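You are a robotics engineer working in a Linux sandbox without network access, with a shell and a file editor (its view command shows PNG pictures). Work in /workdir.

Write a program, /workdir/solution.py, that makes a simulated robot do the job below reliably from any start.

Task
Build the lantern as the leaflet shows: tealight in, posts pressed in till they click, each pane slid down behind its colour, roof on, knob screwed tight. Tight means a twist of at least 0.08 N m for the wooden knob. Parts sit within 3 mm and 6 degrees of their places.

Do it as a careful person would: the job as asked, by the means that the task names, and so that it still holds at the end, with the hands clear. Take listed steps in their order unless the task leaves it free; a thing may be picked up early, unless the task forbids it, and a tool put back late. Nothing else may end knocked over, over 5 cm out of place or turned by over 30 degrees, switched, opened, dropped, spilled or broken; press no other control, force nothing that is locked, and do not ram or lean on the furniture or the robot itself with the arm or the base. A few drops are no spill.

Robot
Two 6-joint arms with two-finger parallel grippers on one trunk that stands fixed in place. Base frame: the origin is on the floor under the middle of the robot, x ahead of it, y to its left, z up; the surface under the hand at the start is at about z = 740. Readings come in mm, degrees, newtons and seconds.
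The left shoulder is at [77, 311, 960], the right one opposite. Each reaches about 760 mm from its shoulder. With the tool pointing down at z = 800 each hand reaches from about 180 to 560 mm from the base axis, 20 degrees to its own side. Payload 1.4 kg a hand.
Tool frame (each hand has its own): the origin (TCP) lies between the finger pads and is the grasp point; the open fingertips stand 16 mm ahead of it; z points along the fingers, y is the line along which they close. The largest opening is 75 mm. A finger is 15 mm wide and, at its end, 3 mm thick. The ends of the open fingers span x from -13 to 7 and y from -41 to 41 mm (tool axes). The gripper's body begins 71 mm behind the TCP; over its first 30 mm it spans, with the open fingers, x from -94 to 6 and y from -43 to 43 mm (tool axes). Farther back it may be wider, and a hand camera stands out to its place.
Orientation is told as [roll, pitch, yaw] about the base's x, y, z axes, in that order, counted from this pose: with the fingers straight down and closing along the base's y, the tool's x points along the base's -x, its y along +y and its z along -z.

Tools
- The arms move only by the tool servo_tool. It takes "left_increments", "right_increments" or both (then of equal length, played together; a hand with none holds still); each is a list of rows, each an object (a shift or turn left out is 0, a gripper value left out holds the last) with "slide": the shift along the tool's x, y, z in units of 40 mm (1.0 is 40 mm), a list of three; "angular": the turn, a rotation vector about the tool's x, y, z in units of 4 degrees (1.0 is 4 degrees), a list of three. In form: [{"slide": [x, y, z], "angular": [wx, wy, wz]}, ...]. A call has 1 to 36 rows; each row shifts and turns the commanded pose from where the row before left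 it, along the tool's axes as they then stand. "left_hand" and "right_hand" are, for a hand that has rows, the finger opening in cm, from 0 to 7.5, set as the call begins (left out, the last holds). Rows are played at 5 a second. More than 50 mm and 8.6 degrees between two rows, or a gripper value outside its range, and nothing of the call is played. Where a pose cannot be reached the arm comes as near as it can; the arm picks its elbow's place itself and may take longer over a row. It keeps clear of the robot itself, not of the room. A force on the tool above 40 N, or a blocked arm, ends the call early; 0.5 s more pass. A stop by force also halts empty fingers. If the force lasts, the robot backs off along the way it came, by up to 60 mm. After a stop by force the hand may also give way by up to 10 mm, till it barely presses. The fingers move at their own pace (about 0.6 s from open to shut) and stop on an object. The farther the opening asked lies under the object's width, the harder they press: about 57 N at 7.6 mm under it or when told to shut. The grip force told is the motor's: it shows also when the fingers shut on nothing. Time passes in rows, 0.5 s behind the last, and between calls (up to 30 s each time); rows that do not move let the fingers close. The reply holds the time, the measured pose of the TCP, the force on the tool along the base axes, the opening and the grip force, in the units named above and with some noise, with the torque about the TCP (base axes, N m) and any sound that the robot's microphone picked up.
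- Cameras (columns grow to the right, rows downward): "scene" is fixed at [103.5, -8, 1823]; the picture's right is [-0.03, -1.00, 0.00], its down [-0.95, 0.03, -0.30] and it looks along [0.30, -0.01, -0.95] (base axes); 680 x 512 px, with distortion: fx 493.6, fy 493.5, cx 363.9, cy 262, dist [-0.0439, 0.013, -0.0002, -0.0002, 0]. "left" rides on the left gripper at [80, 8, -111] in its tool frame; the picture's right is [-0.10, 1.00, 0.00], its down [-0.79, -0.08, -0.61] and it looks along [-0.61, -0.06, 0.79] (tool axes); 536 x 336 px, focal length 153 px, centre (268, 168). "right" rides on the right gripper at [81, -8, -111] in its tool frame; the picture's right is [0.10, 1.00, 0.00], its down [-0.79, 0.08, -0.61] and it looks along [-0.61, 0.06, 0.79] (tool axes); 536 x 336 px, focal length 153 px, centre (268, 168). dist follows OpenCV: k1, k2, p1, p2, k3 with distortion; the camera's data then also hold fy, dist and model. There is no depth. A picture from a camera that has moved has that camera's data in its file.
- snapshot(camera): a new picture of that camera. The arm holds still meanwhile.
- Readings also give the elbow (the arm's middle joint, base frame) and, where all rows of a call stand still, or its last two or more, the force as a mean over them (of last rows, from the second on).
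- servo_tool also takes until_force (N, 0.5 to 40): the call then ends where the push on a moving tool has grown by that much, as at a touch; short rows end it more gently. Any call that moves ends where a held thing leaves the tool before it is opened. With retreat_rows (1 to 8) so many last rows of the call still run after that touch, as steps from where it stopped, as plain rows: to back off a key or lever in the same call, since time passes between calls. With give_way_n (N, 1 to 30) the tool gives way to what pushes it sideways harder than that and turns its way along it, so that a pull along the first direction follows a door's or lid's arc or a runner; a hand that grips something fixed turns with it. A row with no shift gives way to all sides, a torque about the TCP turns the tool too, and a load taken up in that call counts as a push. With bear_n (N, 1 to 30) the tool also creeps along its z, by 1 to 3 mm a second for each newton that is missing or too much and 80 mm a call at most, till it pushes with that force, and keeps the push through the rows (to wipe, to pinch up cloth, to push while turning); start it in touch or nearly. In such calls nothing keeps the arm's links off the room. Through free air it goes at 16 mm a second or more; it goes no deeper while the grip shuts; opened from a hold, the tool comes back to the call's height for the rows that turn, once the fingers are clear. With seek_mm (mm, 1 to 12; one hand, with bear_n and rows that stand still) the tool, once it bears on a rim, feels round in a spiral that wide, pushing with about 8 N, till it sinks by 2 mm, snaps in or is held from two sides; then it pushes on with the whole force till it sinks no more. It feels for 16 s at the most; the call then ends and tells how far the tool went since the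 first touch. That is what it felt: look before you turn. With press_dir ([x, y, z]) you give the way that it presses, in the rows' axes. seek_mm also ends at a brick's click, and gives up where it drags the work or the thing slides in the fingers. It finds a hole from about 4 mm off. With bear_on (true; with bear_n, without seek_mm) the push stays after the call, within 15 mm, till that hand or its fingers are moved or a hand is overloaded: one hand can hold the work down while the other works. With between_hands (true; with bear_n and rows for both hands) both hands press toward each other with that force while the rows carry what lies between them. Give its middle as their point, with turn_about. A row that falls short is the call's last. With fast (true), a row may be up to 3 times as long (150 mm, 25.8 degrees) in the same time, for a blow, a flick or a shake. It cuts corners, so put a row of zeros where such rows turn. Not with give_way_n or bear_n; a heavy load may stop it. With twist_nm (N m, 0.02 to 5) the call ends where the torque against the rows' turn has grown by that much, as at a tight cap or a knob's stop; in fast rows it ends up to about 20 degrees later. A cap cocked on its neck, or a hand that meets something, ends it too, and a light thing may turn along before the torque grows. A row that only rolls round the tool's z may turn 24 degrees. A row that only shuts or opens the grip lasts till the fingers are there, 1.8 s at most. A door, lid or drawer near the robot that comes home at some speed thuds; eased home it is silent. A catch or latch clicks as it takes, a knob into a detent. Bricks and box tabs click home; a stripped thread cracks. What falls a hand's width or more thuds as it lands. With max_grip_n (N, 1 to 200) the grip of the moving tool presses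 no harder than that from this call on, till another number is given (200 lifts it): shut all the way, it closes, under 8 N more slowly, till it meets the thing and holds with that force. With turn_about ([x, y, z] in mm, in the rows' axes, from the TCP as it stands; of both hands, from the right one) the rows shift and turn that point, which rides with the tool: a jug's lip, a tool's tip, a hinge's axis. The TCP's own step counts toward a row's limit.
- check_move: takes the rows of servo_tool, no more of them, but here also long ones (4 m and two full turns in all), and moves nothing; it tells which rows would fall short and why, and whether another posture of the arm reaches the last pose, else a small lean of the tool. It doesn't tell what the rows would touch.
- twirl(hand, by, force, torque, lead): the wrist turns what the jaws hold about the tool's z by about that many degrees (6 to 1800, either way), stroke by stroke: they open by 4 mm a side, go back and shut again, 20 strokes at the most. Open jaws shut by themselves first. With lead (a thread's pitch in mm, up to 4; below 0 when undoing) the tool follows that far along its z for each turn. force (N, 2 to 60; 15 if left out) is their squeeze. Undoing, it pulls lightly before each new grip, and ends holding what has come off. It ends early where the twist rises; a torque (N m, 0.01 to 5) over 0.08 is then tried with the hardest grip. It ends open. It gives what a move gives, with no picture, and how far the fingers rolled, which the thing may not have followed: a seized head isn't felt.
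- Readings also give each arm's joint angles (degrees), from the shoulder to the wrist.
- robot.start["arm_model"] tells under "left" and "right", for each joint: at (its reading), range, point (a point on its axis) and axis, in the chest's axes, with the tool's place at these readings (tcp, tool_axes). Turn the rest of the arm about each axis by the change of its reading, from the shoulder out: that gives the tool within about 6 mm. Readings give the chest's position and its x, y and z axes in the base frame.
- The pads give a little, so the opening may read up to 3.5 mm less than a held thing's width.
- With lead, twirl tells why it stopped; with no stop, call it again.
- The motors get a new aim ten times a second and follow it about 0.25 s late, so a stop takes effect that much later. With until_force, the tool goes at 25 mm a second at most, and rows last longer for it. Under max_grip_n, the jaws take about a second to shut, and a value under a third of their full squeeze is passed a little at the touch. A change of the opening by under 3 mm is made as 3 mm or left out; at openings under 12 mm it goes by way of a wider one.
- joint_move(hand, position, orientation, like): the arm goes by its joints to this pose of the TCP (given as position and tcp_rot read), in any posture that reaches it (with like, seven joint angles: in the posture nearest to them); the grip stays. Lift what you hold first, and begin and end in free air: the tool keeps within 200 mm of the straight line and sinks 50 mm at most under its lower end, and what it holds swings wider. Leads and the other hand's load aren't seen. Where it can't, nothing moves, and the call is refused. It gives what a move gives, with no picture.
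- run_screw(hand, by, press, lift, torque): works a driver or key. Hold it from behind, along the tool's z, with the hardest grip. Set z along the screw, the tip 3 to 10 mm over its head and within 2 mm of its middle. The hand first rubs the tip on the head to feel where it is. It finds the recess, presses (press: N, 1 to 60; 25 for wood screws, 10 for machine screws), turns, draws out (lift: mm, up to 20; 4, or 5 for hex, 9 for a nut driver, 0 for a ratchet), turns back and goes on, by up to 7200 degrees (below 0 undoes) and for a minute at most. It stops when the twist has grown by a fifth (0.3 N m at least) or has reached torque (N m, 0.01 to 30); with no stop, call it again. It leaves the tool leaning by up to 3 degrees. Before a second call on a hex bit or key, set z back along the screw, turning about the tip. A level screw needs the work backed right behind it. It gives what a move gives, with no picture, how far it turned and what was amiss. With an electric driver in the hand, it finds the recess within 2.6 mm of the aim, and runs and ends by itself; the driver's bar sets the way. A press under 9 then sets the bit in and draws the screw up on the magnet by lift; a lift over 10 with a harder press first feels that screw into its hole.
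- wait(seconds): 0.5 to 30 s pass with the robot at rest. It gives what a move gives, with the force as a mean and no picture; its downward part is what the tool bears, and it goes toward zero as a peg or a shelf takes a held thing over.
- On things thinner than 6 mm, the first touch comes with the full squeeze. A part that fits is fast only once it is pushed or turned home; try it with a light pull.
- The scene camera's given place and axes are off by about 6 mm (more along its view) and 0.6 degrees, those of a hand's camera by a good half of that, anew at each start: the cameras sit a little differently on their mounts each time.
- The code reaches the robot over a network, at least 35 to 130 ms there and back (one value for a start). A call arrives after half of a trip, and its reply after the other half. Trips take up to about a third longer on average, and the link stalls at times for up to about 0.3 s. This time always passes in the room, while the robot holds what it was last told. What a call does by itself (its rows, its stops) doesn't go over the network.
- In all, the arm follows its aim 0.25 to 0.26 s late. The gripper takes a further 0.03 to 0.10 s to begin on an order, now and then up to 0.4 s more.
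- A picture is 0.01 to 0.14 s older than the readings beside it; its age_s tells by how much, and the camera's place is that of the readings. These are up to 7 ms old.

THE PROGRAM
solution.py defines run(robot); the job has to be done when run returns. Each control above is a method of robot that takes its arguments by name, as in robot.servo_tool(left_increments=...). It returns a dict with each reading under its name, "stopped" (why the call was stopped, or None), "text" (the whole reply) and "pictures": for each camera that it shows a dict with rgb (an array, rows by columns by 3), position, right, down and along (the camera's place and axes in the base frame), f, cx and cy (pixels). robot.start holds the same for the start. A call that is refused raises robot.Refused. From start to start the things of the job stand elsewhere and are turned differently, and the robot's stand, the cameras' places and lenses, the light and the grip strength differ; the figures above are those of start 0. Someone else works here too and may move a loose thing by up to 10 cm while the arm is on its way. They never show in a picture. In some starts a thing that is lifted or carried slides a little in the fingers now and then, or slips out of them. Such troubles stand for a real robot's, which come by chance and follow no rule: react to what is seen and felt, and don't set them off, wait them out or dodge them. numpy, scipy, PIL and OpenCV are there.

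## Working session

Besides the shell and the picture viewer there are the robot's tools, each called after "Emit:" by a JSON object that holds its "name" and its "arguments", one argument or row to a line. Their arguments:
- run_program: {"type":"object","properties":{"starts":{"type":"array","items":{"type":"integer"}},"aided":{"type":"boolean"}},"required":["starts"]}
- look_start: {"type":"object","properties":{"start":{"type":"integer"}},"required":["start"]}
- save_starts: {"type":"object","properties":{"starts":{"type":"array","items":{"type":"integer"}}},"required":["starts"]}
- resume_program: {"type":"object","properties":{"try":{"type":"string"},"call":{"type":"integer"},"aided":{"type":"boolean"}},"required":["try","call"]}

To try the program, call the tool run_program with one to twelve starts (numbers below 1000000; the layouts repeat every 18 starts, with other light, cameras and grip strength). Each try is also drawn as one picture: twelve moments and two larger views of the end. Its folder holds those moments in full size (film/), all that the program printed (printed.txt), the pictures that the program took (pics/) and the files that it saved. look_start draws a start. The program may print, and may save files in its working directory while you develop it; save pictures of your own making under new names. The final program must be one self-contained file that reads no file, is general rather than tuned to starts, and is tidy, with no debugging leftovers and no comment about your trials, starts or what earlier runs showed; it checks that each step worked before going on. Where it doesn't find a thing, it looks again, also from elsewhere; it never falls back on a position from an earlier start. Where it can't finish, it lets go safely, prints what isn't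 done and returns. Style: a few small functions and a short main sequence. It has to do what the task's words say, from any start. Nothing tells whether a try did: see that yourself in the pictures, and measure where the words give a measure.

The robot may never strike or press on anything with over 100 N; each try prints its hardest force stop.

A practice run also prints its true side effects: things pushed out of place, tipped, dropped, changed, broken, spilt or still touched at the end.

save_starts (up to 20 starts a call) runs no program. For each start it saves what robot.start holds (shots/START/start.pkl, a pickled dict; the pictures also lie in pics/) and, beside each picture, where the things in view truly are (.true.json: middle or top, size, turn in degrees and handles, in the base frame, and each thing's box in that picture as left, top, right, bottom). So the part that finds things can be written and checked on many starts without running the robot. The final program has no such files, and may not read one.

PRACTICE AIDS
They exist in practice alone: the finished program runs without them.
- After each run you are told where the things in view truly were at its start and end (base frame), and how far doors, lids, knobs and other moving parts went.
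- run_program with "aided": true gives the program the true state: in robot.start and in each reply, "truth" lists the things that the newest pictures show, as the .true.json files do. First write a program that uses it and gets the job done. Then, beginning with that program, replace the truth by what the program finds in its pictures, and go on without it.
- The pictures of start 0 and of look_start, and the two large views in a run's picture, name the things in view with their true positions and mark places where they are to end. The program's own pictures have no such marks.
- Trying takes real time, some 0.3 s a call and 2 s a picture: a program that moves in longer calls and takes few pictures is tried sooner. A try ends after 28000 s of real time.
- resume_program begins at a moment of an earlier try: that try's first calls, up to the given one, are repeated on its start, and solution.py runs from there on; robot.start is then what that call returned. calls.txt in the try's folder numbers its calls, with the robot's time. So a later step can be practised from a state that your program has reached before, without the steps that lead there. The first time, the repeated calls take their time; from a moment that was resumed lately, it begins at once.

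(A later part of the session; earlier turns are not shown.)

Emit:
{"name": "run_program", "arguments": {
  "starts": [27,25,20,24,26,29,30,31],
  "aided": true
}}

```text
start 27: the program ran to its end; ended at 403 s after 399 calls; force stops 0; side effects: none; picture: runs/031_start27/film.png
truly, at the start (base frame, mm): beeswax tealight middle [490.0, -386.0, 756.0], turned 2.0 degrees; red glass pane middle [392.0, -315.0, 798.0], turned -90.0 degrees; blue glass pane middle [492.0, -200.0, 798.0], turned -90.0 degrees; yellow glass pane middle [392.0, -205.0, 798.0], turned -90.0 degrees; green glass pane middle [492.0, -310.0, 798.0], turned -90.0 degrees; lantern roof middle [395.0, 191.0, 777.0], turned -127.0 degrees; grooved lantern post middle [503.0, 275.0, 807.0], turned -90.0 degrees; grooved lantern post middle [503.0, 215.0, 807.0], turned -90.0 degrees; grooved lantern post middle [503.0, 155.0, 807.0], turned -90.0 degrees; grooved lantern post middle [503.0, 95.0, 807.0], turned -90.0 degrees; wooden knob middle [452.0, 302.0, 762.0], turned -19.0 degrees; purple moon cloth middle [368.0, 555.0, 763.0], its own corners [[300.0, 593.0, 740.0], [287.0, 482.0, 741.0], [507.0, 464.0, 740.0], [426.0, 664.0, 740.0]], 38% lying open
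truly, at the end (base frame, mm): beeswax tealight middle [430.0, 10.0, 771.0], turned -62.0 degrees; red glass pane middle [395.0, -314.0, 798.0], turned -90.0 degrees; blue glass pane middle [495.0, -199.0, 798.0], turned -90.0 degrees; yellow glass pane middle [395.0, -204.0, 798.0], turned -90.0 degrees; green glass pane middle [495.0, -309.0, 798.0], turned -90.0 degrees; lantern roof middle [386.0, 206.0, 777.0], turned -129.0 degrees; grooved lantern post middle [504.0, 342.0, 761.0], turned 90.0 degrees; grooved lantern post middle [503.0, 285.0, 782.0], turned -91.0 degrees; grooved lantern post middle [563.0, 257.0, 748.0], turned -77.0 degrees; grooved lantern post middle [560.0, 58.0, 748.0], turned 0.0 degrees; wooden knob middle [453.0, 303.0, 762.0], turned -19.0 degrees; slate lantern base middle [429.0, 10.0, 759.0], turned -93.0 degrees; lantern board middle [436.0, -39.0, 752.0], turned -90.0 degrees; lantern leaflet middle [670.0, 4.0, 873.0], turned -91.0 degrees
  look l 99 0.86 jump [ 0.2  0.2 -0.1  0.2  0.   0.1] base [-9.8 -0.  -2.3]
[395 394s]      confirm post [99] 0.37 (0.37 0.37) moved [-0.5 -0.1  0.3 -0.3  0.7 -0.2] | est [ 68.4 378.4 -13. ] true [ 69. 382.  -8.] tilt 101
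the post is not where it was; trying again
Stopped, as the post could not be fitted. Not fitted: post, post, post, post, yellow pane, green pane, red pane, blue pane, roof, knob.
[397 396s]     swing lack 1.06 2 [ 50.4 335.4  99.9]
[397 396s]     swing lack 0.21 3 [ 59.9 357.  111.3]
[398 398s]     swing l [ 52.8 335.5 176.7] yaw 51 lean -1 lag [ 2.4  0.1 -3.2]
[399 403s]     swing l [-69.4 191.2 197. ] yaw -64 lean 55 lag [ 0.6  1.2 -3. ]
[399 403s] END cpu 43 wall 1013

start 25: the program ran to its end; ended at 274 s after 239 calls; force stops 1, the hardest at 40 N; side effects: none; picture: runs/031_start25/film.png
truly, at the start (base frame, mm): beeswax tealight middle [525.0, -405.0, 756.0], turned -90.0 degrees; red glass pane middle [442.0, -315.0, 798.0], turned -90.0 degrees; blue glass pane middle [542.0, -200.0, 798.0], turned -90.0 degrees; yellow glass pane middle [442.0, -205.0, 798.0], turned -90.0 degrees; green glass pane middle [542.0, -310.0, 798.0], turned -90.0 degrees; lantern roof middle [433.0, 194.0, 777.0], turned 4.0 degrees; grooved lantern post middle [553.0, 275.0, 807.0], turned -90.0 degrees; grooved lantern post middle [553.0, 215.0, 807.0], turned -90.0 degrees; grooved lantern post middle [553.0, 155.0, 807.0], turned -90.0 degrees; grooved lantern post middle [553.0, 95.0, 807.0], turned -90.0 degrees; wooden knob middle [495.0, 392.0, 753.0], turned 23.0 degrees; purple moon cloth middle [418.0, 555.0, 763.0], its own corners [[350.0, 593.0, 740.0], [337.0, 482.0, 741.0], [557.0, 464.0, 740.0], [476.0, 664.0, 740.0]], 38% lying open
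truly, at the end (base frame, mm): beeswax tealight middle [486.0, -40.0, 771.0], turned -71.0 degrees; red glass pane middle [442.0, -315.0, 798.0], turned -90.0 degrees; blue glass pane middle [542.0, -200.0, 798.0], turned -90.0 degrees; yellow glass pane middle [442.0, -205.0, 798.0], turned -90.0 degrees; green glass pane middle [542.0, -310.0, 798.0], turned -90.0 degrees; lantern roof middle [434.0, 195.0, 777.0], turned 4.0 degrees; grooved lantern post middle [553.0, 275.0, 807.0], turned -90.0 degrees; grooved lantern post middle [553.0, 215.0, 807.0], turned -90.0 degrees; grooved lantern post middle [553.0, 155.0, 807.0], turned -90.0 degrees; grooved lantern post middle [590.0, 94.0, 781.0], turned -89.0 degrees; wooden knob middle [495.0, 392.0, 753.0], turned 23.0 degrees; slate lantern base middle [485.0, -40.0, 759.0], turned -90.0 degrees; lantern board middle [485.0, -40.0, 752.0], turned -90.0 degrees; lantern leaflet middle [711.0, -51.0, 873.0], turned -92.0 degrees
]
[232 264s]      confirm post [59] 0.49 (0.49 0.48) moved [-0.1  1.1 -0.4 -0.4  0.1  0. ] | est [-52.2 187.6 -12. ] true [ 68. 195.  38.] tilt 0
[235 266s]     settled [-15.    2.6   5.4] [-0.7  3.9 -0.4] lag [-45.6   9.7  20. ]
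[236 267s]    !! stopped in row 1 (left hand): the force on the tool passed its limit at 40 N (the readings are from after the stop); the commanded pose is now the measured one []
the left arm met something; trying again
Stopped, as the post could not be fitted. Not fitted: post, post, post, post, yellow pane, green pane, red pane, blue pane, roof, knob.
[239 274s]     swing l [-70.3 190.5 196.5] yaw -65 lean 56 lag [-0.4  0.6 -3.3]
[239 274s] END cpu 33 wall 593

start 20: the program ran to its end; ended at 388 s after 334 calls; force stops 0; side effects: none; picture: runs/031_start20/film.png
truly, at the start (base frame, mm): beeswax tealight middle [510.0, -380.0, 756.0], turned -113.0 degrees; red glass pane middle [442.0, -265.0, 798.0], turned -90.0 degrees; blue glass pane middle [542.0, -150.0, 798.0], turned -90.0 degrees; yellow glass pane middle [442.0, -155.0, 798.0], turned -90.0 degrees; green glass pane middle [542.0, -260.0, 798.0], turned -90.0 degrees; lantern roof middle [434.0, 234.0, 777.0], turned -61.0 degrees; grooved lantern post middle [553.0, 325.0, 807.0], turned -90.0 degrees; grooved lantern post middle [553.0, 265.0, 807.0], turned -90.0 degrees; grooved lantern post middle [553.0, 205.0, 807.0], turned -90.0 degrees; grooved lantern post middle [553.0, 145.0, 807.0], turned -90.0 degrees; wooden knob middle [505.0, 380.0, 766.0], turned -90.0 degrees; purple moon cloth middle [418.0, 605.0, 763.0], its own corners [[350.0, 643.0, 740.0], [337.0, 532.0, 741.0], [557.0, 514.0, 740.0], [476.0, 714.0, 740.0]], 38% lying open
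truly, at the end (base frame, mm): beeswax tealight middle [504.0, 180.0, 790.0], turned -72.0 degrees; red glass pane middle [445.0, -262.0, 798.0], turned -90.0 degrees; blue glass pane middle [545.0, -147.0, 798.0], turned -90.0 degrees; yellow glass pane middle [445.0, -152.0, 798.0], turned -90.0 degrees; green glass pane middle [545.0, -257.0, 798.0], turned -90.0 degrees; lantern roof middle [430.0, 272.0, 777.0], turned -59.0 degrees; grooved lantern post middle [555.0, 389.0, 762.0], turned 90.0 degrees; grooved lantern post middle [555.0, 334.0, 784.0], turned -90.0 degrees; grooved lantern post middle [555.0, 304.0, 791.0], turned -90.0 degrees; grooved lantern post middle [548.0, 133.0, 828.0], turned -88.0 degrees; wooden knob middle [507.0, 383.0, 766.0], turned -90.0 degrees; slate lantern base middle [503.0, 181.0, 777.0], turned -88.0 degrees; lantern board middle [487.0, 13.0, 752.0], turned -90.0 degrees; lantern leaflet middle [724.0, 57.0, 873.0], turned -92.0 degrees
2 3 [ 36.9 356.6 124. ]
[329 379s]     swing l [ -2.2 150.9 201.3] yaw -0 lean 23 lag [ 1.1  1.4 -2.9]
[330 380s]     swing l [ 42.6 126.  104.2] yaw -0 lean 24 lag [ 1.1 -0.4  1.2]
[331 380s]     look l 81 0.17 jump [0. 0. 0. 0. 0. 0.] base [-0.2  0.  -0. ]
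[331 380s]    spot post 81 True [106.1 308.7 -20.8 -57.4  76.   57.5] [53.5 75.9 71.6 65.6 72.6 69.6 75.9]
[331 380s]   plan post inf  cpu 35
no grip takes the post to its place; trying again
Stopped, as the post could not be fitted. Not fitted: post, post, post, post, yellow pane, green pane, red pane, blue pane, roof, knob.
[334 388s]     swing l [-67.8 192.2 199.3] yaw -65 lean 56 lag [ 2.2  2.2 -0.7]
[334 388s] END cpu 37 wall 946

start 24: the program ran to its end; ended at 242 s after 221 calls; force stops 0; side effects: none; picture: runs/031_start24/film.png
truly, at the start (base frame, mm): beeswax tealight middle [570.0, -458.0, 747.0], turned 67.0 degrees; red glass pane middle [442.0, -265.0, 798.0], turned -90.0 degrees; blue glass pane middle [542.0, -150.0, 798.0], turned -90.0 degrees; yellow glass pane middle [442.0, -155.0, 798.0], turned -90.0 degrees; green glass pane middle [542.0, -260.0, 798.0], turned -90.0 degrees; lantern roof middle [449.0, 230.0, 777.0], turned -82.0 degrees; grooved lantern post middle [553.0, 325.0, 807.0], turned -90.0 degrees; grooved lantern post middle [553.0, 265.0, 807.0], turned -90.0 degrees; grooved lantern post middle [553.0, 205.0, 807.0], turned -90.0 degrees; grooved lantern post middle [553.0, 145.0, 807.0], turned -90.0 degrees; wooden knob middle [487.0, 395.0, 762.0], turned 161.0 degrees; purple moon cloth middle [418.0, 605.0, 763.0], its own corners [[350.0, 643.0, 740.0], [337.0, 532.0, 741.0], [557.0, 514.0, 740.0], [476.0, 714.0, 740.0]], 38% lying open
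truly, at the end (base frame, mm): beeswax tealight middle [486.0, 10.0, 771.0], turned 66.0 degrees; red glass pane middle [442.0, -265.0, 798.0], turned -90.0 degrees; blue glass pane middle [542.0, -150.0, 798.0], turned -90.0 degrees; yellow glass pane middle [442.0, -155.0, 798.0], turned -90.0 degrees; green glass pane middle [542.0, -260.0, 798.0], turned -90.0 degrees; lantern roof middle [449.0, 230.0, 777.0], turned -82.0 degrees; grooved lantern post middle [553.0, 325.0, 807.0], turned -90.0 degrees; grooved lantern post middle [553.0, 265.0, 807.0], turned -90.0 degrees; grooved lantern post middle [553.0, 205.0, 807.0], turned -90.0 degrees; grooved lantern post middle [576.0, 145.0, 770.0], turned -91.0 degrees; wooden knob middle [487.0, 395.0, 762.0], turned 161.0 degrees; slate lantern base middle [485.0, 10.0, 759.0], turned -90.0 degrees; lantern board middle [485.0, 10.0, 752.0], turned -90.0 degrees; lantern leaflet middle [716.0, 85.0, 873.0], turned -91.0 degrees
0 lean 25 lag [-4.   0.8  2. ]
[217 234s]     look l 59 0.78 jump [ 0.1 -0.2 -0.2 -0.  -0.   0. ] base [-0.2  0.  -0.2]
[217 234s]    spot post 59 True [ 152.   134.9   -8.2 -126.    -3.4  124.8] [87.  69.2 67.  60.9 60.2 47.  42.3]
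[217 234s]   plan post inf  cpu 32
no grip takes the post to its place; trying again
Stopped, as the post could not be fitted. Not fitted: post, post, post, post, yellow pane, green pane, red pane, blue pane, roof, knob.
[219 239s]     swing lack 0.39 2 [ 44.8 153.9 120.6]
[220 240s]     swing l [ 45.3 154.5 160.4] yaw -14 lean 25 lag [ 0.6  0.2 -0.4]
[221 242s]     swing l [-71.7 190.4 199.2] yaw -65 lean 56 lag [-1.5  0.1 -0.8]
[221 242s] END cpu 34 wall 511

start 26: the program ran to its end; ended at 295 s after 264 calls; force stops 7, the hardest at 55 N; side effects: none; picture: runs/031_start26/film.png
truly, at the start (base frame, mm): beeswax tealight middle [525.0, -355.0, 756.0], turned -90.0 degrees; red glass pane middle [442.0, -265.0, 798.0], turned -90.0 degrees; blue glass pane middle [542.0, -150.0, 798.0], turned -90.0 degrees; yellow glass pane middle [442.0, -155.0, 798.0], turned -90.0 degrees; green glass pane middle [542.0, -260.0, 798.0], turned -90.0 degrees; lantern roof middle [449.0, 230.0, 777.0], turned -82.0 degrees; grooved lantern post middle [553.0, 325.0, 807.0], turned -90.0 degrees; grooved lantern post middle [553.0, 265.0, 807.0], turned -90.0 degrees; grooved lantern post middle [553.0, 205.0, 807.0], turned -90.0 degrees; grooved lantern post middle [553.0, 145.0, 807.0], turned -90.0 degrees; wooden knob middle [505.0, 380.0, 766.0], turned -90.0 degrees; purple moon cloth middle [418.0, 605.0, 763.0], its own corners [[350.0, 643.0, 740.0], [337.0, 532.0, 741.0], [557.0, 514.0, 740.0], [476.0, 714.0, 740.0]], 38% lying open
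truly, at the end (base frame, mm): beeswax tealight middle [479.0, 162.0, 771.0], turned -126.0 degrees; red glass pane middle [474.0, -170.0, 798.0], turned -88.0 degrees; blue glass pane middle [569.0, -51.0, 798.0], turned -88.0 degrees; yellow glass pane middle [469.0, -60.0, 798.0], turned -88.0 degrees; green glass pane middle [566.0, -161.0, 798.0], turned -88.0 degrees; lantern roof middle [460.0, 325.0, 777.0], turned -80.0 degrees; grooved lantern post middle [557.0, 483.0, 762.0], turned 92.0 degrees; grooved lantern post middle [559.0, 425.0, 783.0], turned -88.0 degrees; grooved lantern post middle [523.0, 205.0, 814.0], turned -91.0 degrees; grooved lantern post middle [521.0, 117.0, 814.0], turned -91.0 degrees; wooden knob middle [509.0, 477.0, 766.0], turned -88.0 degrees; slate lantern base middle [478.0, 162.0, 759.0], turned -91.0 degrees; lantern board middle [504.0, 107.0, 752.0], turned -88.0 degrees; lantern leaflet middle [717.0, 19.0, 873.0], turned -90.0 degrees
59 285s]    spot post 64 True [ 65.1 191.2 -12.5   1.9  90.1  -1.8] [53.2 59.5 76.7 58.2 69.4 65.7 47.2 49.4]
[260 288s]     swing l [ 93.5 189.   53.1] yaw 0 lean 25 lag [-0.5 -0.3  0.4]
[261 288s]     look l 65 0.05 jump [0. 0. 0. 0. 0. 0.] base [-0.1  0.   0.2]
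[261 288s]    spot post 65 True [104.5 420.  -26.9 -61.5  68.8  66.6] [43.9 63.3 58.8 34.6 32.7 86.5 72.7]
[261 288s]   plan post inf  cpu 24
no grip takes the post to its place; trying again
Stopped, as the post could not be fitted. Not fitted: post, post, post, yellow pane, green pane, red pane, blue pane, roof, knob.
[264 295s]     swing l [-69.1 190.5 197.1] yaw -65 lean 55 lag [ 0.9  0.6 -2.8]
[264 295s] END cpu 26 wall 824

start 29: the program ran to its end; ended at 478 s after 457 calls; force stops 0; side effects: none; picture: runs/031_start29/film.png
truly, at the start (base frame, mm): beeswax tealight middle [567.0, -467.0, 747.0], turned -112.0 degrees; red glass pane middle [442.0, -265.0, 798.0], turned -90.0 degrees; blue glass pane middle [542.0, -150.0, 798.0], turned -90.0 degrees; yellow glass pane middle [442.0, -155.0, 798.0], turned -90.0 degrees; green glass pane middle [542.0, -260.0, 798.0], turned -90.0 degrees; lantern roof middle [449.0, 230.0, 777.0], turned -82.0 degrees; grooved lantern post middle [553.0, 325.0, 807.0], turned -90.0 degrees; grooved lantern post middle [553.0, 265.0, 807.0], turned -90.0 degrees; grooved lantern post middle [553.0, 205.0, 807.0], turned -90.0 degrees; grooved lantern post middle [553.0, 145.0, 807.0], turned -90.0 degrees; wooden knob middle [496.0, 343.0, 762.0], turned 116.0 degrees; purple moon cloth middle [418.0, 605.0, 763.0], its own corners [[350.0, 643.0, 740.0], [337.0, 532.0, 741.0], [557.0, 514.0, 740.0], [476.0, 714.0, 740.0]], 38% lying open
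truly, at the end (base frame, mm): beeswax tealight middle [499.0, 177.0, 791.0], turned -130.0 degrees; red glass pane middle [445.0, -263.0, 798.0], turned -90.0 degrees; blue glass pane middle [545.0, -148.0, 798.0], turned -90.0 degrees; yellow glass pane middle [445.0, -153.0, 798.0], turned -90.0 degrees; green glass pane middle [545.0, -258.0, 798.0], turned -90.0 degrees; lantern roof middle [442.0, 258.0, 777.0], turned -83.0 degrees; grooved lantern post middle [555.0, 389.0, 762.0], turned 90.0 degrees; grooved lantern post middle [554.0, 329.0, 782.0], turned -91.0 degrees; grooved lantern post middle [555.0, 306.0, 792.0], turned -91.0 degrees; grooved lantern post middle [545.0, 129.0, 828.0], turned -86.0 degrees; wooden knob middle [498.0, 345.0, 762.0], turned 116.0 degrees; slate lantern base middle [499.0, 178.0, 779.0], turned -86.0 degrees; lantern board middle [487.0, 12.0, 752.0], turned -90.0 degrees; lantern leaflet middle [727.0, 56.0, 873.0], turned -91.0 degrees
 l [ 92.  324.3  58.4] yaw 0 lean 25 lag [2.8 0.1 4.9]
[453 468s]     look l 109 0.28 jump [0. 0. 0. 0. 0. 0.] base [0.3 0.  0. ]
[453 468s]    spot post 109 True [113.9 378.5 -11.9  78.7  62.2 -79.5] [50.1 41.  41.4 40.5 39.3 32.3 35.5]
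[453 468s]   plan post inf  cpu 35
no grip takes the post to its place; trying again
Stopped, as the post could not be fitted. Not fitted: post, post, post, post, yellow pane, green pane, red pane, blue pane, roof, knob.
[455 474s]     swing lack 0.47 2 [ 72. 297. 122.]
[456 475s]     swing l [ 75.8 299.1 161.9] yaw -12 lean 28 lag [ 3.8  2.2 -0.1]
[457 478s]     swing l [-69.4 191.2 200.8] yaw -65 lean 56 lag [0.6 1.4 0.7]
[457 478s] END cpu 38 wall 1222

start 30: the program ran to its end; ended at 224 s after 209 calls; force stops 0; side effects: none; picture: runs/031_start30/film.png
truly, at the start (base frame, mm): beeswax tealight middle [413.0, -453.0, 747.0], turned -86.0 degrees; red glass pane middle [442.0, -265.0, 798.0], turned -90.0 degrees; blue glass pane middle [542.0, -150.0, 798.0], turned -90.0 degrees; yellow glass pane middle [442.0, -155.0, 798.0], turned -90.0 degrees; green glass pane middle [542.0, -260.0, 798.0], turned -90.0 degrees; lantern roof middle [449.0, 230.0, 777.0], turned -82.0 degrees; grooved lantern post middle [553.0, 325.0, 807.0], turned -90.0 degrees; grooved lantern post middle [553.0, 265.0, 807.0], turned -90.0 degrees; grooved lantern post middle [553.0, 205.0, 807.0], turned -90.0 degrees; grooved lantern post middle [553.0, 145.0, 807.0], turned -90.0 degrees; wooden knob middle [493.0, 391.0, 762.0], turned 45.0 degrees; purple moon cloth middle [418.0, 605.0, 763.0], its own corners [[350.0, 643.0, 740.0], [337.0, 532.0, 741.0], [557.0, 514.0, 740.0], [476.0, 714.0, 740.0]], 38% lying open
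truly, at the end (base frame, mm): beeswax tealight middle [486.0, 9.0, 771.0], turned -67.0 degrees; red glass pane middle [442.0, -265.0, 798.0], turned -90.0 degrees; blue glass pane middle [542.0, -150.0, 798.0], turned -90.0 degrees; yellow glass pane middle [442.0, -155.0, 798.0], turned -90.0 degrees; green glass pane middle [542.0, -260.0, 798.0], turned -90.0 degrees; lantern roof middle [449.0, 230.0, 777.0], turned -82.0 degrees; grooved lantern post middle [553.0, 325.0, 807.0], turned -90.0 degrees; grooved lantern post middle [553.0, 265.0, 807.0], turned -90.0 degrees; grooved lantern post middle [553.0, 205.0, 807.0], turned -90.0 degrees; grooved lantern post middle [578.0, 149.0, 770.0], turned -91.0 degrees; wooden knob middle [494.0, 391.0, 762.0], turned 45.0 degrees; slate lantern base middle [485.0, 10.0, 759.0], turned -90.0 degrees; lantern board middle [485.0, 10.0, 752.0], turned -90.0 degrees; lantern leaflet middle [720.0, 85.0, 873.0], turned -91.0 degrees
ok l 51 0.77 jump [-0.6  0.8  0.4  0.  -0.1 -0.1] base [ 0.2 -0.1  0. ]
[206 215s]    spot post 51 True [ 167.   147.7  -19.1 -125.8    5.2  126.9] [78.4 22.3 25.3 24.6 34.7 38.6 15.9]
[206 215s]   plan post inf  cpu 22
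no grip takes the post to its place; trying again
[208 220s]    !!  ["left hand out of reach, approached as far as the arm can: row 4 (row 4: the arm can't take that pose from this posture; short by 11.0 mm and 0.0 degrees)"]
Stopped, as the left arm cannot reach its aim. Not fitted: post, post, post, post, yellow pane, green pane, red pane, blue pane, roof, knob.
[209 224s]     swing l [-72.9 188.7 197.2] yaw -65 lean 54 lag [-2.6 -1.4 -3. ]
[209 224s] END cpu 24 wall 550

start 31: the program ran to its end; ended at 180 s after 156 calls; force stops 0; side effects: none; picture: runs/031_start31/film.png
truly, at the start (base frame, mm): beeswax tealight middle [525.0, -355.0, 756.0], turned -90.0 degrees; red glass pane middle [442.0, -265.0, 798.0], turned -90.0 degrees; blue glass pane middle [542.0, -150.0, 798.0], turned -90.0 degrees; yellow glass pane middle [442.0, -155.0, 798.0], turned -90.0 degrees; green glass pane middle [542.0, -260.0, 798.0], turned -90.0 degrees; lantern roof middle [449.0, 230.0, 777.0], turned -82.0 degrees; grooved lantern post middle [553.0, 325.0, 807.0], turned -90.0 degrees; grooved lantern post middle [553.0, 265.0, 807.0], turned -90.0 degrees; grooved lantern post middle [553.0, 205.0, 807.0], turned -90.0 degrees; grooved lantern post middle [553.0, 145.0, 807.0], turned -90.0 degrees; wooden knob middle [505.0, 380.0, 766.0], turned -90.0 degrees; purple moon cloth middle [418.0, 605.0, 763.0], its own corners [[350.0, 643.0, 740.0], [337.0, 532.0, 741.0], [557.0, 514.0, 740.0], [476.0, 714.0, 740.0]], 38% lying open; slate lantern base middle [485.0, 10.0, 759.0], turned -90.0 degrees; lantern board middle [485.0, 10.0, 752.0], turned -90.0 degrees
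truly, at the end (base frame, mm): beeswax tealight middle [486.0, 9.0, 771.0], turned -72.0 degrees; blue glass pane middle [542.0, -150.0, 798.0], turned -90.0 degrees; yellow glass pane middle [442.0, -155.0, 798.0], turned -90.0 degrees; green glass pane middle [542.0, -260.0, 798.0], turned -90.0 degrees; lantern roof middle [449.0, 230.0, 777.0], turned -82.0 degrees; grooved lantern post middle [553.0, 325.0, 807.0], turned -90.0 degrees; grooved lantern post middle [553.0, 265.0, 807.0], turned -90.0 degrees; grooved lantern post middle [553.0, 205.0, 807.0], turned -90.0 degrees; grooved lantern post middle [580.0, 144.0, 770.0], turned -91.0 degrees; wooden knob middle [505.0, 380.0, 766.0], turned -90.0 degrees; slate lantern base middle [485.0, 10.0, 759.0], turned -90.0 degrees; lantern board middle [485.0, 10.0, 752.0], turned -90.0 degrees; lantern leaflet middle [721.0, 62.0, 873.0], turned -91.0 degrees
] yaw 0 lean 25 lag [ 0.3 -0.8  1. ]
[152 170s]     look l 43 0.74 jump [-0.2 -0.1  0.   0.  -0.1  0. ] base [-0.3  0.3 -0.1]
[152 170s]    spot post 43 True [ 74.8 134.8 -13.    1.2  93.9   0.1] [88.1 85.6 82.2 82.6 87.4 79.4 72.7]
[152 170s]   plan post inf  cpu 28
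no grip takes the post to its place; trying again
Stopped, as the post could not be fitted. Not fitted: post, post, post, post, yellow pane, green pane, red pane, blue pane, roof, knob.
[154 175s]     swing lack 0.13 2 [ 86.2 152.4 125.6]
[155 177s]     swing l [ 88.2 152.1 161.1] yaw -15 lean 26 lag [ 1.9 -0.2 -4.4]
[156 180s]     swing l [-69.3 189.6 197.6] yaw -65 lean 56 lag [ 0.7 -0.4 -2.3]
[156 180s] END cpu 30 wall 405
```

```bash
cd /workdir; for s in 31 20; do awk '/===== post/{c++} c>=1' runs/031_start$s/printed.txt | grep -v " look " | head -36 | cut -c1-190; echo; done
```

```text
[61 68s] ===== post 1
[61 68s]   plan post 1.0 yaw -0 lean 50 -> yaw -0 lean 50 cpu 7
[61 68s]     swing lack 0.88 2 [ 51.  148.5 104.8]
[61 68s]     swing lack 0.48 3 [ 61.2 140.2 115.3]
[61 68s]     swing lack 0.31 3 [ 64.9 137.6 117.7]
[61 68s]     swing lack 0.46 3 [ 45.7 139.1 114.2]
[61 68s]     swing lack 0.15 3 [ 60.1 135.9 110.5]
[61 68s]     swing lack 0.89 3 [ 64.7 148.  107.7]
[61 68s]     swing lack 0.25 3 [ 42.8 135.8 112.6]
[61 68s]     swing lack 0.74 3 [ 56.2 126.5 108.1]
[61 68s]     swing lack 0.19 3 [ 68.8 135.4 119.6]
[61 68s]     swing lack 0.16 4 [ 64.1 135.  123.1]
[61 68s]     swing lack 0.15 4 [ 67.  134.2 122.5]
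[61 68s]     swing lack 0.24 4 [ 48.4 134.3 115.9]
[61 68s]     swing lack 0.19 4 [ 60.2 133.9 113.2]
[61 68s]     swing lack 0.64 4 [ 66.1 147.6 112.3]
[61 68s]     swing lack 0.38 4 [ 44.1 132.4 113.1]
[61 68s]     swing lack 0.81 4 [ 58.1 124.  109. ]
[61 68s]     swing lack 0.13 4 [ 68.5 133.9 109.3]
[62 72s]     swing l [ -0.9 148.4 203.8] yaw -10 lean 46 lag [-1.9 -0.  -0.9]
[63 73s]     swing l [ 60.4 136.2 251.2] yaw -2 lean 50 lag [0.4 0.3 0.7]
[64 75s]     swing l [ 69.7 134.  151.3] yaw -1 lean 50 lag [1.3 0.1 2.1]
[65 76s]     swing l [ 66.9 135.7  97.7] yaw -1 lean 50 lag [0.9 0.7 1.7]
[66 76s]      confirm post [22] 0.82 (0.82 0.82) moved [-0.2  0.5 -0.9 -0.   0.2 -0.1] | est [ 67.8 135.5  37.1] true [ 68. 135.  38.] tilt 0
[68 77s]      confirm post [23] 0.89 (0.89 0.87) moved [ 1.5 -0.3  0.9  0.  -0.1  0.1] | est [ 69.3 135.2  38. ] true [ 68. 135.  38.] tilt 0
[70 78s]      confirm post [24] 0.89 (0.89 0.89) moved [ 1.8  0.2 -1.2  0.   0.  -0.2] | est [ 71.1 135.4  36.9] true [ 68. 135.  38.] tilt 0
[71 79s]     settled [-0.5  0.3  0.1] [ 0.1  0.2 -0.1] lag [-1.1  0.9 -0.5]
[72 81s]     fingers l 0 -> 15.2 53.2
[74 83s]      watch post [25] 0.82 (0.82 0.84) moved [-1.  -0.1  0.3 -0.  -1.   0. ] | est [ 69.5 135.7  69.9] true [ 66. 135.  71.] tilt 1
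[75 85s]     swing l [ 41.3 -43.8 102.9] yaw -0 lean 49 lag [-0.2  0.   0.5]
[77 85s]      watch post [26, 27] 0.63 (0.63 0.63) moved [ 1.7 -0.1 -1.6 -0.1  0.4  0. ] | est [ 40.2 -44.9  80. ] true [ 39. -45.  81.] tilt 2
[80 87s]      watch post [28, 29] 0.71 (0.71 0.72) moved [-0.7 -0.1 -1.8 -0.1 -0.   0.1] | est [ 40.  -43.1  62.2] true [ 39. -43.  62.] tilt 1
[83 89s]     settled [-0.  -0.2 -0.2] [-0.1 -0.3 -0.1] lag [-3.1  0.8 -2.1]
[84 90s]       sink [ 2.  -0.1 13.7] [-0.2 -0.6  0.1] lag [-1.7  1.   0.2] limit 5.3 F [-0.2 -1.7  0.7]
[85 92s]       sink [ 1.5 -0.5 10.8] [-0.  -0.3  0. ] lag [-1.   0.5  0.9] limit 5.3 F [ 0.9 -2.   1.4]
[86 93s]       sink [0.1 0.5 7.3] [ 0.2 -0.1  0. ] lag [-1.4  0.9  1. ] limit 5.3 F [ 0.6 -0.4  1.1]

[61 71s] ===== post 1
[61 71s]   plan post 1.0 yaw -0 lean 50 -> yaw -0 lean 50 cpu 7
[61 71s]     swing lack 0.85 2 [ 51.4 148.4 105.3]
[61 71s]     swing lack 0.48 3 [ 61.4 140.1 115.5]
[61 71s]     swing lack 0.31 3 [ 65.  137.5 117.7]
[61 71s]     swing lack 0.45 3 [ 45.9 139.  114.4]
[61 71s]     swing lack 0.14 3 [ 60.2 135.8 110.6]
[61 71s]     swing lack 0.88 3 [ 64.9 147.9 107.8]
[61 71s]     swing lack 0.24 3 [ 42.8 135.6 112.7]
[61 71s]     swing lack 0.75 3 [ 56.4 126.5 108.2]
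[61 71s]     swing lack 0.18 3 [ 68.8 135.3 119.5]
[61 71s]     swing lack 0.16 4 [ 64.2 135.  123.1]
[61 71s]     swing lack 0.15 4 [ 67.  134.2 122.4]
[61 71s]     swing lack 0.25 4 [ 48.4 134.2 115.8]
[61 71s]     swing lack 0.15 4 [ 61.1 134.  111. ]
[61 71s]     swing lack 0.64 4 [ 66.1 147.6 112.3]
[61 71s]     swing lack 0.39 4 [ 44.1 132.2 113.1]
[61 71s]     swing lack 0.82 4 [ 58.2 124.  108.9]
[61 71s]     swing lack 0.13 4 [ 68.5 133.9 109.2]
[61 71s]     swing lack 0.10 5 [ 68.3 134.  122.2]
[62 75s]     swing l [ -0.5 147.4 205.6] yaw -10 lean 46 lag [-1.9 -0.9  0.3]
[63 77s]     swing l [ 60.7 136.2 251.8] yaw -2 lean 50 lag [0.5 0.4 1.3]
[64 78s]     swing l [ 68.3 134.1 191.4] yaw -0 lean 50 lag [-0.1  0.2  2.3]
[65 80s]     swing l [ 64.9 134.2  97.6] yaw -0 lean 50 lag [-1.1 -0.8  1.7]
[66 80s]      confirm post [22] 0.83 (0.83 0.84) moved [-0.1  0.6 -1.3 -0.   0.1  0. ] | est [ 67.9 135.6  36.7] true [ 68. 135.  38.] tilt 0
[68 81s]      confirm post [23] 0.94 (0.94 0.91) moved [ 1.3 -0.3  1.3  0.1 -0.   0.1] | est [ 69.3 135.4  38.1] true [ 68. 135.  38.] tilt 0
[70 82s]      confirm post [24] 0.88 (0.88 0.89) moved [ 1.2  0.1 -1.1  0.1  0.2  0.4] | est [ 70.4 135.5  36.9] true [ 68. 135.  38.] tilt 0
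[72 84s]     settled [-0.3  0.4 -0.3] [-0.2  0.1 -0.1] lag [-1.4  0.5  0.1]
[73 86s]     fingers l 0 -> 15.2 56.9
[75 88s]      watch post [25] 0.78 (0.78 0.86) moved [-0.8 -0.3  0.5  0.1 -1.  -0.3] | est [ 69.6 135.2  69. ] true [ 67. 135.  70.] tilt 0
[75 88s]     swing lack 0.10 2 [68.9 87.1 93.8]
[76 90s]     swing l [ 67.   86.1 134. ] yaw 0 lean 49 lag [-1.9 -1.   0.4]
[77 91s]     swing l [ 40.4 -44.3 103.8] yaw -0 lean 49 lag [-1.1 -0.6  0.9]
[79 91s]      watch post [26, 27] 0.62 (0.62 0.62) moved [ 1.5 -0.3 -1.4  0.1  0.8 -0.1] | est [ 40.4 -45.2  79.4] true [ 40. -45.  81.] tilt 1
[82 93s]      watch post [28, 29] 0.68 (0.68 0.68) moved [-1.  -0.3 -1.8  0.   0.1 -0.1] | est [ 41.1 -43.9  63.1] true [ 41. -44.  62.] tilt 1
[85 96s]     settled [-0.1  0.7 -0.2] [ 0.   0.1 -0.1] lag [-2.3 -0.1 -0.2]
```

```bash
cd /workdir; for s in 31 20; do awk '/===== post/{c++} c>=1' runs/031_start$s/printed.txt | grep -v " look \|swing lack" | sed -n 20,50p | cut -c1-170; echo; done
```

```text
[87 94s]       sink [ 0.1 -0.3  4. ] [ 0.2 -0.1  0.1] lag [-1.4  0.3  1.2] limit 5.3 F [-0.9  0.5  1.7]
[88 95s]       sink [0.8 0.5 1.1] [-0.1  0.   0. ] lag [-0.5  1.   1.7] limit 5.3 F [-1.4  0.9  1.1]
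[89 96s]       sink [ 1.2 -0.   0.5] [-0.1 -0.1  0. ] lag [0.4 0.9 4.6] limit 5.3 F [-1.1  0.8  5.5]
[90 96s]       sink [ 2.7  0.3 -0.4] [-0.  -0.7  0.3] lag [2.  1.1 7.2] limit 5.3 F [-1.   0.3  7.5]
[91 98s]       sink [ 3.2  0.4 -1.3] [ 0.1 -1.   0.1] lag [3.5 1.2 9.8] limit 30.0 F [-5.7  2.4  9.7]
[92 99s]       sink [ 4.4  0.3 -2. ] [ 0.3 -1.1  0.2] lag [ 6.   1.1 12.6] limit 30.0 F [-4.6  2.9 12.4]
[93 100s]       sink [ 6.2 -0.1 -2.9] [ 0.2 -1.5  0.3] lag [ 9.6  0.8 15.1] limit 30.0 F [-2.   0.5 11.7]
the post does not click; trying again
[94 102s]     fingers l 0 -> 15.2 53.0
[96 104s]     swing l [ 68.6  46.8 122.4] yaw 0 lean 49 lag [-0.5  1.3 -3.2]
[97 106s]     swing l [ 67.5 137.6  90.8] yaw 0 lean 48 lag [-1.2  2.6 -3.1]
[98 106s]      watch post [30] 0.80 (0.80 0.82) moved [ 1.2 -0.2  0.8  0.1  0.6 -0.2] | est [ 65.5 137.2  68.6] true [ 64. 137.  70.] tilt 7
[100 107s]      watch post [31] 0.84 (0.84 0.81) moved [ 0.1 -0.2  0.1  0.1  0.2 -0.2] | est [ 65.5 137.2  53.6] true [ 64. 137.  55.] tilt 5
[103 110s]     settled [ 0.1 -0.2 -1. ] [ 0.1 -0.   0. ] lag [-2.2  1.3 -3.9]
[104 111s]       sink [ 0.2 -0.2 13.1] [-0.  -0.2 -0.1] lag [-2.3  1.2 -1.4] limit 5.2 F [1.2 0.1 0.1]
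[105 112s]       sink [ 1.  -0.1 10.3] [ 0.2 -0.2  0.1] lag [-1.6  1.  -0.7] limit 5.2 F [-4.   2.8  0.9]
[106 113s]       sink [0.9 0.8 7.5] [ 0.2 -0.1  0.1] lag [-1.1  1.6 -0. ] limit 5.2 F [-4.4  1.4  2.8]
[107 114s]       sink [1.6 0.5 6.6] [ 0.2 -0.4  0.2] lag [-0.2  1.7  2.6] limit 5.2 F [-2.7  1.2  7.3]
[108 115s]       sink [ 4.4 -0.2  6.2] [ 0.1 -0.9  0.3] lag [2.7 1.2 5.6] limit 5.2 F [-6.2  2.4  6.6]
[110 116s]      watch post [32] 0.72 (0.72 0.82) moved [ 0.5 -0.3 -0.1  0.2  0.7 -0.2] | est [ 68.9 134.7  52.6] true [ 66. 134.  55.] tilt 7
[112 117s]      watch post [33] 0.86 (0.86 0.80) moved [-0.1 -0.2 -0.2  0.1  0.3 -0.2] | est [ 64.1 136.8  50.7] true [ 62. 136.  53.] tilt 7
[115 119s]     settled [ 0.3 -0.8  0.7] [ 0.2 -0.3  0.1] lag [-2.8  0.4 -4.2]
[116 120s]       sink [ 1.1 -0.7 14.9] [-0.2 -0.2 -0. ] lag [-2.1  0.1 -1.5] limit 5.0 F [-0.3 -1.7  1.7]
[117 121s]       sink [ 0.8 -0.2 11.7] [-0.2 -0.2 -0. ] lag [-1.8  0.2 -1.2] limit 5.0 F [-0.9 -0.7  1.8]
[118 122s]       sink [ 0.7 -0.   8.8] [-0.2 -0.3  0.1] lag [-1.8  0.4 -0.6] limit 5.0 F [-0.3 -0.3  0.6]
[119 123s]       sink [-0.   0.3  6.1] [-0.  -0.1 -0.1] lag [-2.1  0.6  0.2] limit 5.0 F [-3.8  0.5  4. ]
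[120 124s]       sink [3.6 0.4 5.6] [ 0.2 -0.7  0.3] lag [0.9 0.7 3.2] limit 5.0 F [-6.1  2.9  2.1]
[121 125s]       sink [ 4.6 -0.3  4.2] [ 0.1 -1.1  0.4] lag [3.3 0.2 5.3] limit 5.0 F [-1.9  0.2  7.7]
[123 128s]     fingers l 40 -> 40.0 0.1
[125 132s]     swing l [  2.5 138.4 162.5] yaw -0 lean 25 lag [ 1.2 -0.2 -1.6]
[126 132s]    spot post 34 True [ 69.5 133.6 -20.7   0.6  89.7   0.8] [37.5 48.5 77.5 73.  36.  71.8 41.1 47.3]

[88 99s]       sink [ 0.1 -0.1  4.7] [-0.1  0.   0.1] lag [-1.5 -0.4  0.2] limit 5.7 F [-0.8 -0.2  1.5]
[89 100s]       sink [0.7 0.5 1.5] [ 0.1  0.  -0. ] lag [-0.8 -0.1  0.5] limit 5.7 F [ 1.1 -0.6  3. ]
[90 101s]       sink [0.7 0.8 0.7] [ 0.4 -0.3 -0. ] lag [-0.7  0.2  3.2] limit 5.7 F [-1.3  0.7  6.1]
[91 102s]       sink [1.1 0.9 0.1] [ 0.5 -0.6  0.1] lag [-0.5  0.4  6.1] limit 5.7 F [-2.8  0.9  8.8]
[92 103s]       sink [ 1.6  1.  -0.7] [ 0.5 -0.6  0.1] lag [0.3 0.7 8.8] limit 30.0 F [-8.6  4.5 11.5]
[93 104s]       sink [ 4.3  0.3 -1.2] [-0.  -0.9  0.1] lag [ 3.3  0.9 11.7] limit 30.0 F [-4.5 -0.3 12.1]
[94 106s]       sink [ 6.  -0.6 -2.4] [-0.  -1.1  0.2] lag [ 7.   0.2 14. ] limit 30.0 F [-9.1  6.1 12.7]
the post does not click; trying again
[95 107s]     fingers l 0 -> 15.2 56.9
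[97 110s]     swing l [ 68.6  29.2 123.4] yaw 1 lean 50 lag [ 1.6  1.  -2.3]
[98 112s]     swing l [ 66.9 134.9  90.8] yaw 0 lean 49 lag [-1.3 -0.4 -3.2]
[99 112s]      watch post [30] 0.81 (0.81 0.83) moved [ 1.2 -0.2  0.9  0.   0.4 -0.1] | est [ 65.6 135.1  68.3] true [ 64. 134.  70.] tilt 6
[101 113s]      watch post [31] 0.83 (0.83 0.80) moved [-0.  -0.1  0.1  0.   0.2 -0. ] | est [ 66.1 135.1  54.4] true [ 64. 134.  56.] tilt 5
[102 114s]     settled [-0.1  0.2  0.6] [-0.1  0.5  0. ] lag [-1.3  1.2  0.3]
[103 116s]       sink [-0.1 -0.7 12.3] [-0.2 -0.1 -0.3] lag [-1.6  0.9  0.5] limit 5.8 F [ 0.4 -0.6  2.5]
[104 117s]       sink [ 0.2 -1.5  8.4] [-0.2 -0.  -0.3] lag [-1.3 -0.3  0.1] limit 5.8 F [-0.2  0.   2.2]
[105 118s]       sink [ 1.7 -0.9  7.5] [-0.1 -0.4 -0.1] lag [-0.2 -0.7  2.7] limit 5.8 F [-2.4  0.8  5.3]
[106 119s]       sink [ 3.2 -0.7  6.4] [ 0.  -0.7  0. ] lag [ 1.8 -1.2  5.1] limit 5.8 F [-9.5  2.6  8.4]
[107 120s]       sink [ 4.3 -0.3  6.3] [ 0.  -1.1  0. ] lag [ 4.  -1.3  8.4] limit 5.8 F [-2.5 -0.5  9.7]
[109 122s]      watch post [32] 0.87 (0.87 0.81) moved [ 0.3 -0.1 -0.   0.   0.6 -0.1] | est [ 69.1 135.5  52.9] true [ 67. 134.  55.] tilt 5
[111 123s]      watch post [33] 0.89 (0.89 0.84) moved [-0.1 -0.1 -0.   0.   0.2 -0.1] | est [ 66.5 136.7  51.4] true [ 64. 135.  53.] tilt 5
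[112 124s]     settled [-0.4  0.4  0.2] [0.1 0.5 0.2] lag [-0.9  1.2 -2.1]
[113 125s]       sink [-0.  -0.  13.1] [-0.1 -0.2 -0.1] lag [-1.   1.5 -0.7] limit 5.0 F [-1.5  0.   1.6]
[114 126s]       sink [ 0.8 -1.9 10.5] [-0.   0.1  0.1] lag [ 0.1 -0.6  0.3] limit 5.0 F [-4.3  1.3  0.2]
[115 128s]       sink [0.2 0.3 7.4] [-0.2 -0.3  0.1] lag [-0.3  0.7  0.7] limit 5.0 F [ 1.9 -0.8  2.8]
[116 129s]       sink [1.1 0.1 6.5] [-0.1 -0.3  0.2] lag [0.5 0.8 3.3] limit 5.0 F [-1.4  0.3  6.4]
[117 130s]       sink [ 3.4 -1.3  6. ] [-0.3 -0.9  0.1] lag [ 2.7 -0.2  6.3] limit 5.0 F [-3.   0.4  8.4]
[119 131s]      watch post [34] 0.84 (0.84 0.80) moved [-0.  -0.2  0.1  0.1  0.1 -0.1] | est [ 69.2 136.3  53.3] true [ 67. 135.  55.] tilt 5
[121 132s]      watch post [35] 0.85 (0.85 0.84) moved [-0.1 -0.2  0.1  0.   0.1 -0.1] | est [ 68.3 134.8  53.7] true [ 66. 135.  56.] tilt 5
[124 135s]     settled [-1.4 -1.3  0.1] [0.2 0.2 0.1] lag [-1.9  0.  -0.2]
[125 136s]       sink [ 0.2  0.  11.8] [0.  0.1 0. ] lag [-1.1  0.4  0. ] limit 5.3 F [-0.6  0.7  0.2]
```

```bash
cd /workdir; for s in 18 21 22 23 28; do grep -B3 -A1 "snap" runs/030_start$s/printed.txt | grep "sink" | awk 'NR%2==0' | cut -c1-120 | sed 's/  */ /g' | head -8; done; echo; grep -B5 -A2 "snap" runs/031_start26/printed.txt | cut -c1-140 | head -30
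```

```text
[90 97s] sink [-0.1 -4. -0.4] [-1.1 0.1 -0.2] lag [-0.8 -1.8 11. ] limit 30.0 F [ 2.2 3.1 12. ]
[92 99s] sink [-0.2 -5.7 -2.5] [-1.3 -0. -0.4] lag [-1. -7. 16.] limit 30.0 F [-7.4 6.4 12.5]
[127 134s] sink [ 6.1 -1.4 -0.3] [-0.2 -1.2 0.1] lag [ 6.3 0. 11.8] limit 30.0 F [-6.3 2.8 9.5]
[129 137s] sink [ 6.2 -1.2 -1.7] [-0.2 -1.1 0.2] lag [12.5 -1.5 17.4] limit 30.0 F [-7.2 4.7 12.6]
[162 169s] sink [ 3.8 0.2 -0.3] [ 0.2 -0.9 0. ] lag [3.9 2.2 9.6] limit 30.0 F [-2.8 0.7 12.3]
[164 171s] sink [ 5.5 -0.1 -2.3] [ 0. -1.3 0.4] lag [ 8.9 1.8 14.6] limit 30.0 F [-5. 3.1 13.7]
[199 206s] sink [ 4.7 -1. 0.1] [ 0.1 -1.1 0.2] lag [ 3.4 -1. 8. ] limit 5.3 F [-7.2 3.2 10.2]
[201 208s] sink [ 5.8 -1.8 -1.8] [-0.3 -1.2 0.3] lag [ 9.7 -2.6 13.1] limit 30.0 F [-6.1 4. 10.8]
[86 92s] sink [ 4.9 -1.1 -0.1] [-0. -1.1 0.1] lag [ 5.5 -1. 12.4] limit 30.0 F [-7.1 5.2 9.7]
[88 94s] sink [ 5.9 -0.7 -1.8] [-0.1 -1.2 0.3] lag [11.1 -2.1 17.6] limit 30.0 F [-6.8 5. 10.8]
[123 126s] sink [ 6.3 -0.7 -0.9] [-0.1 -1.3 0.1] lag [ 9. 0.2 13.8] limit 30.0 F [-7. 2.7 13. ]
[125 129s] sink [ 7. -0.4 -2.4] [-0. -0.9 0.4] lag [15.3 -0.6 19.4] limit 30.0 F [-9.3 5.6 14.1]
[161 162s] sink [ 5.3 -0.2 -0.5] [ 0. -1.4 0.1] lag [ 7.5 1.7 12.6] limit 30.0 F [-2.3 -1.7 12.9]
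[163 164s] sink [ 4.7 0.1 -2.1] [ 0.1 -1. 0.4] lag [12.6 1.6 18. ] limit 30.0 F [-8.5 7.4 14.8]
[198 197s] sink [ 4.1 -0. 0.2] [ 0.1 -1.1 0.3] lag [4.7 0.9 8.9] limit 30.0 F [-5. 2.7 11. ]
[200 199s] sink [ 5.8 -0.2 -1.5] [ 0.3 -1. 0.3] lag [11.1 -0.1 14.2] limit 30.0 F [-10.7 6.3 13.5]
[126 128s] sink [ 5.4 -0.9 -1. ] [-0.1 -1.1 0.4] lag [ 8. 0.6 15. ] limit 30.0 F [-0.1 -1. 11.3]
[128 131s] sink [ 5.3 -0.8 -2.8] [-0.1 -0.9 0.3] lag [13.3 -0.5 20.2] limit 30.0 F [-3.2 3.2 12.6]
[162 161s] sink [ 5.6 -0.6 -0.5] [-0.2 -1. 0.2] lag [ 7.1 0.7 12.3] limit 30.0 F [-6.5 3.4 9.4]
[164 163s] sink [ 7.2 -0.8 -2.2] [-0.2 -1.3 0.4] lag [13.7 -0.2 17.6] limit 30.0 F [-8.6 3.5 10.3]
[198 193s] sink [ 5.4 -1.2 -0.5] [-0.3 -1.5 0.2] lag [ 6. -0.4 12.5] limit 30.0 F [-4.1 2.7 10.9]
[200 196s] sink [ 5. -0.6 -2.5] [-0. -1. 0.4] lag [11.3 -1.6 17.6] limit 30.0 F [-6.2 1.9 15.4]
[232 226s] sink [ 7.1 -1. -0. ] [-0. -1.5 0.3] lag [6.3 0.2 7.8] limit 5.1 F [-4.7 2.2 9.4]
[234 228s] sink [ 6. -1.2 -1.5] [-0.2 -1. 0.3] lag [11.2 -1.2 13.3] limit 30.0 F [-8.1 4.9 8.4]
[90 97s] sink [ 0.4 -5.2 -1.3] [-1.4 -0. -0.3] lag [ 0.8 -5.2 13. ] limit 30.0 F [-0.1 2.4 13.6]
[92 99s] sink [-0.1 -4.6 -2.6] [-1.3 -0.1 -0.5] lag [ 0.7 -9. 18.7] limit 30.0 F [ 1.1 4.3 16. ]
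[128 133s] sink [ 6.1 -0.9 -0.5] [-0.3 -1.6 -0. ] lag [ 5. -1.1 10.1] limit 30.0 F [-3.4 0.4 12.7]
[130 136s] sink [ 6.6 -1.4 -1.6] [-0.3 -1.3 0.2] lag [11.8 -2.5 16. ] limit 30.0 F [-3.1 0.7 15.3]
[163 166s] sink [ 3.9 0.4 -0.5] [ 0.2 -1. 0.1] lag [2. 0.7 8.3] limit 30.0 F [-7.1 4. 13.2]
[165 168s] sink [ 5.7 -0.7 -2.2] [-0.1 -1.4 0.3] lag [ 7.7 -0.3 13.6] limit 30.0 F [-2.6 0.7 14.7]
[198 198s] sink [2. 0.1 0.5] [ 0.2 -0.6 0.1] lag [0.5 0.5 4.9] limit 5.1 F [-2.7 1. 8.9]
[200 200s] sink [ 6.2 -0.8 -1.5] [ 0. -1.4 0.2] lag [ 5.7 -0.8 9.9] limit 30.0 F [-8. 2.4 8.7]
[90 102s] sink [ 6.4 0.4 -1.6] [ 0.2 -1.2 0.3] lag [ 8.3 3.6 15.3] limit 30.0 F [-1.3 1. 11.6]
[92 104s] sink [ 6.3 -0. -3. ] [-0. -1.2 0.5] lag [14.7 3.8 20.9] limit 30.0 F [-9.1 8.3 12. ]
[139 148s] sink [ 6.6 -1.4 -1.5] [-0.2 -1.4 0.1] lag [10.1 -1.3 14.7] limit 30.0 F [-1.3 0.7 11.2]
[141 151s] sink [ 6.8 -0.3 -3.5] [-0.1 -0.9 0.4] lag [14.9 -1.7 19.7] limit 30.0 F [-3.4 0.2 13.4]
[173 183s] sink [1.7 0. 0.1] [ 0.5 -0.7 0.1] lag [ 0.8 -0.6 7. ] limit 5.1 F [-5.7 3.7 10.9]
[175 186s] sink [ 5.3 -0.6 -1.9] [-0.1 -1.3 0.3] lag [ 6.7 -1.2 12. ] limit 30.0 F [-6.4 4.9 9.2]
[221 230s] sink [ 6. -0.7 -0.7] [-0. -1.3 0.4] lag [ 5.6 -1.4 9.7] limit 30.0 F [-6.2 4.2 9.7]
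[223 233s] sink [ 5.8 -1.3 -2.4] [-0.4 -1.5 0.2] lag [11. -2.6 15. ] limit 30.0 F [-2. -0.7 11.6]

[140 143s]       sink [ 2.   0.5 -1.8] [ 0.4 -0.7  0.4] lag [ 1.7 -0.9  8. ] limit 5.8 F [-2.1 -1.9  8.9]
[141 144s]       sink [ 2.   0.8 -2.4] [ 0.3 -0.7  0.2] lag [ 2.5 -0.4 10.9] limit 30.0 F [-2.6 -1.8 11.8]
[142 145s]       sink [ 2.6  0.9 -3.2] [ 0.2 -0.7  0.1] lag [ 4.   0.1 13.6] limit 30.0 F [-8.9  3.4 12.9]
[143 146s]       sink [ 3.4  0.6 -4. ] [ 0.2 -0.9  0.1] lag [ 5.7  0.2 16.3] limit 30.0 F [-8.9  5.9 14.9]
[144 147s]       sink [ 4.3  0.3 -4.6] [ 0.3 -1.1  0.2] lag [ 7.9  0.1 19.2] limit 30.0 F [-8.5  5.5 17.2]
[145 149s]    !!  ['heard: snap']
[145 149s]       sink [ 4.2  0.7 -5.6] [ 0.2 -1.1  0.3] lag [ 9.9  0.5 21.7] limit 30.0 F [-10.    6.2  17.2]
[147 152s]     fingers l 40 -> 40.2 0.1
--
[179 182s]       sink [1.7 0.9 0.2] [ 0.4 -0.5 -0.1] lag [-0.4  1.7  5.5] limit 5.4 F [-4.1  0.8 10.7]
[180 183s]       sink [ 2.   0.6 -0.3] [ 0.5 -0.6 -0. ] lag [0.5 1.6 8.5] limit 30.0 F [-6.7  2.9 12.6]
[181 184s]       sink [ 4.   0.1 -1. ] [ 0.4 -0.9  0.1] lag [ 3.   1.2 11.3] limit 30.0 F [-9.   1.6 14.2]
[182 186s]       sink [ 5.2 -0.  -1.6] [ 0.1 -1.2  0.2] lag [ 5.8  1.2 14.2] limit 30.0 F [-5.6  2.  15.2]
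the post does not click; trying again
[183 187s]    !!  ['heard: snap']
[183 187s]     fingers l 0 -> 15.2 59.6
[185 190s]     swing l [ 49.4 157.9  80.4] yaw -6 lean 45 lag [-16.5 -37.2 -16.2]
```

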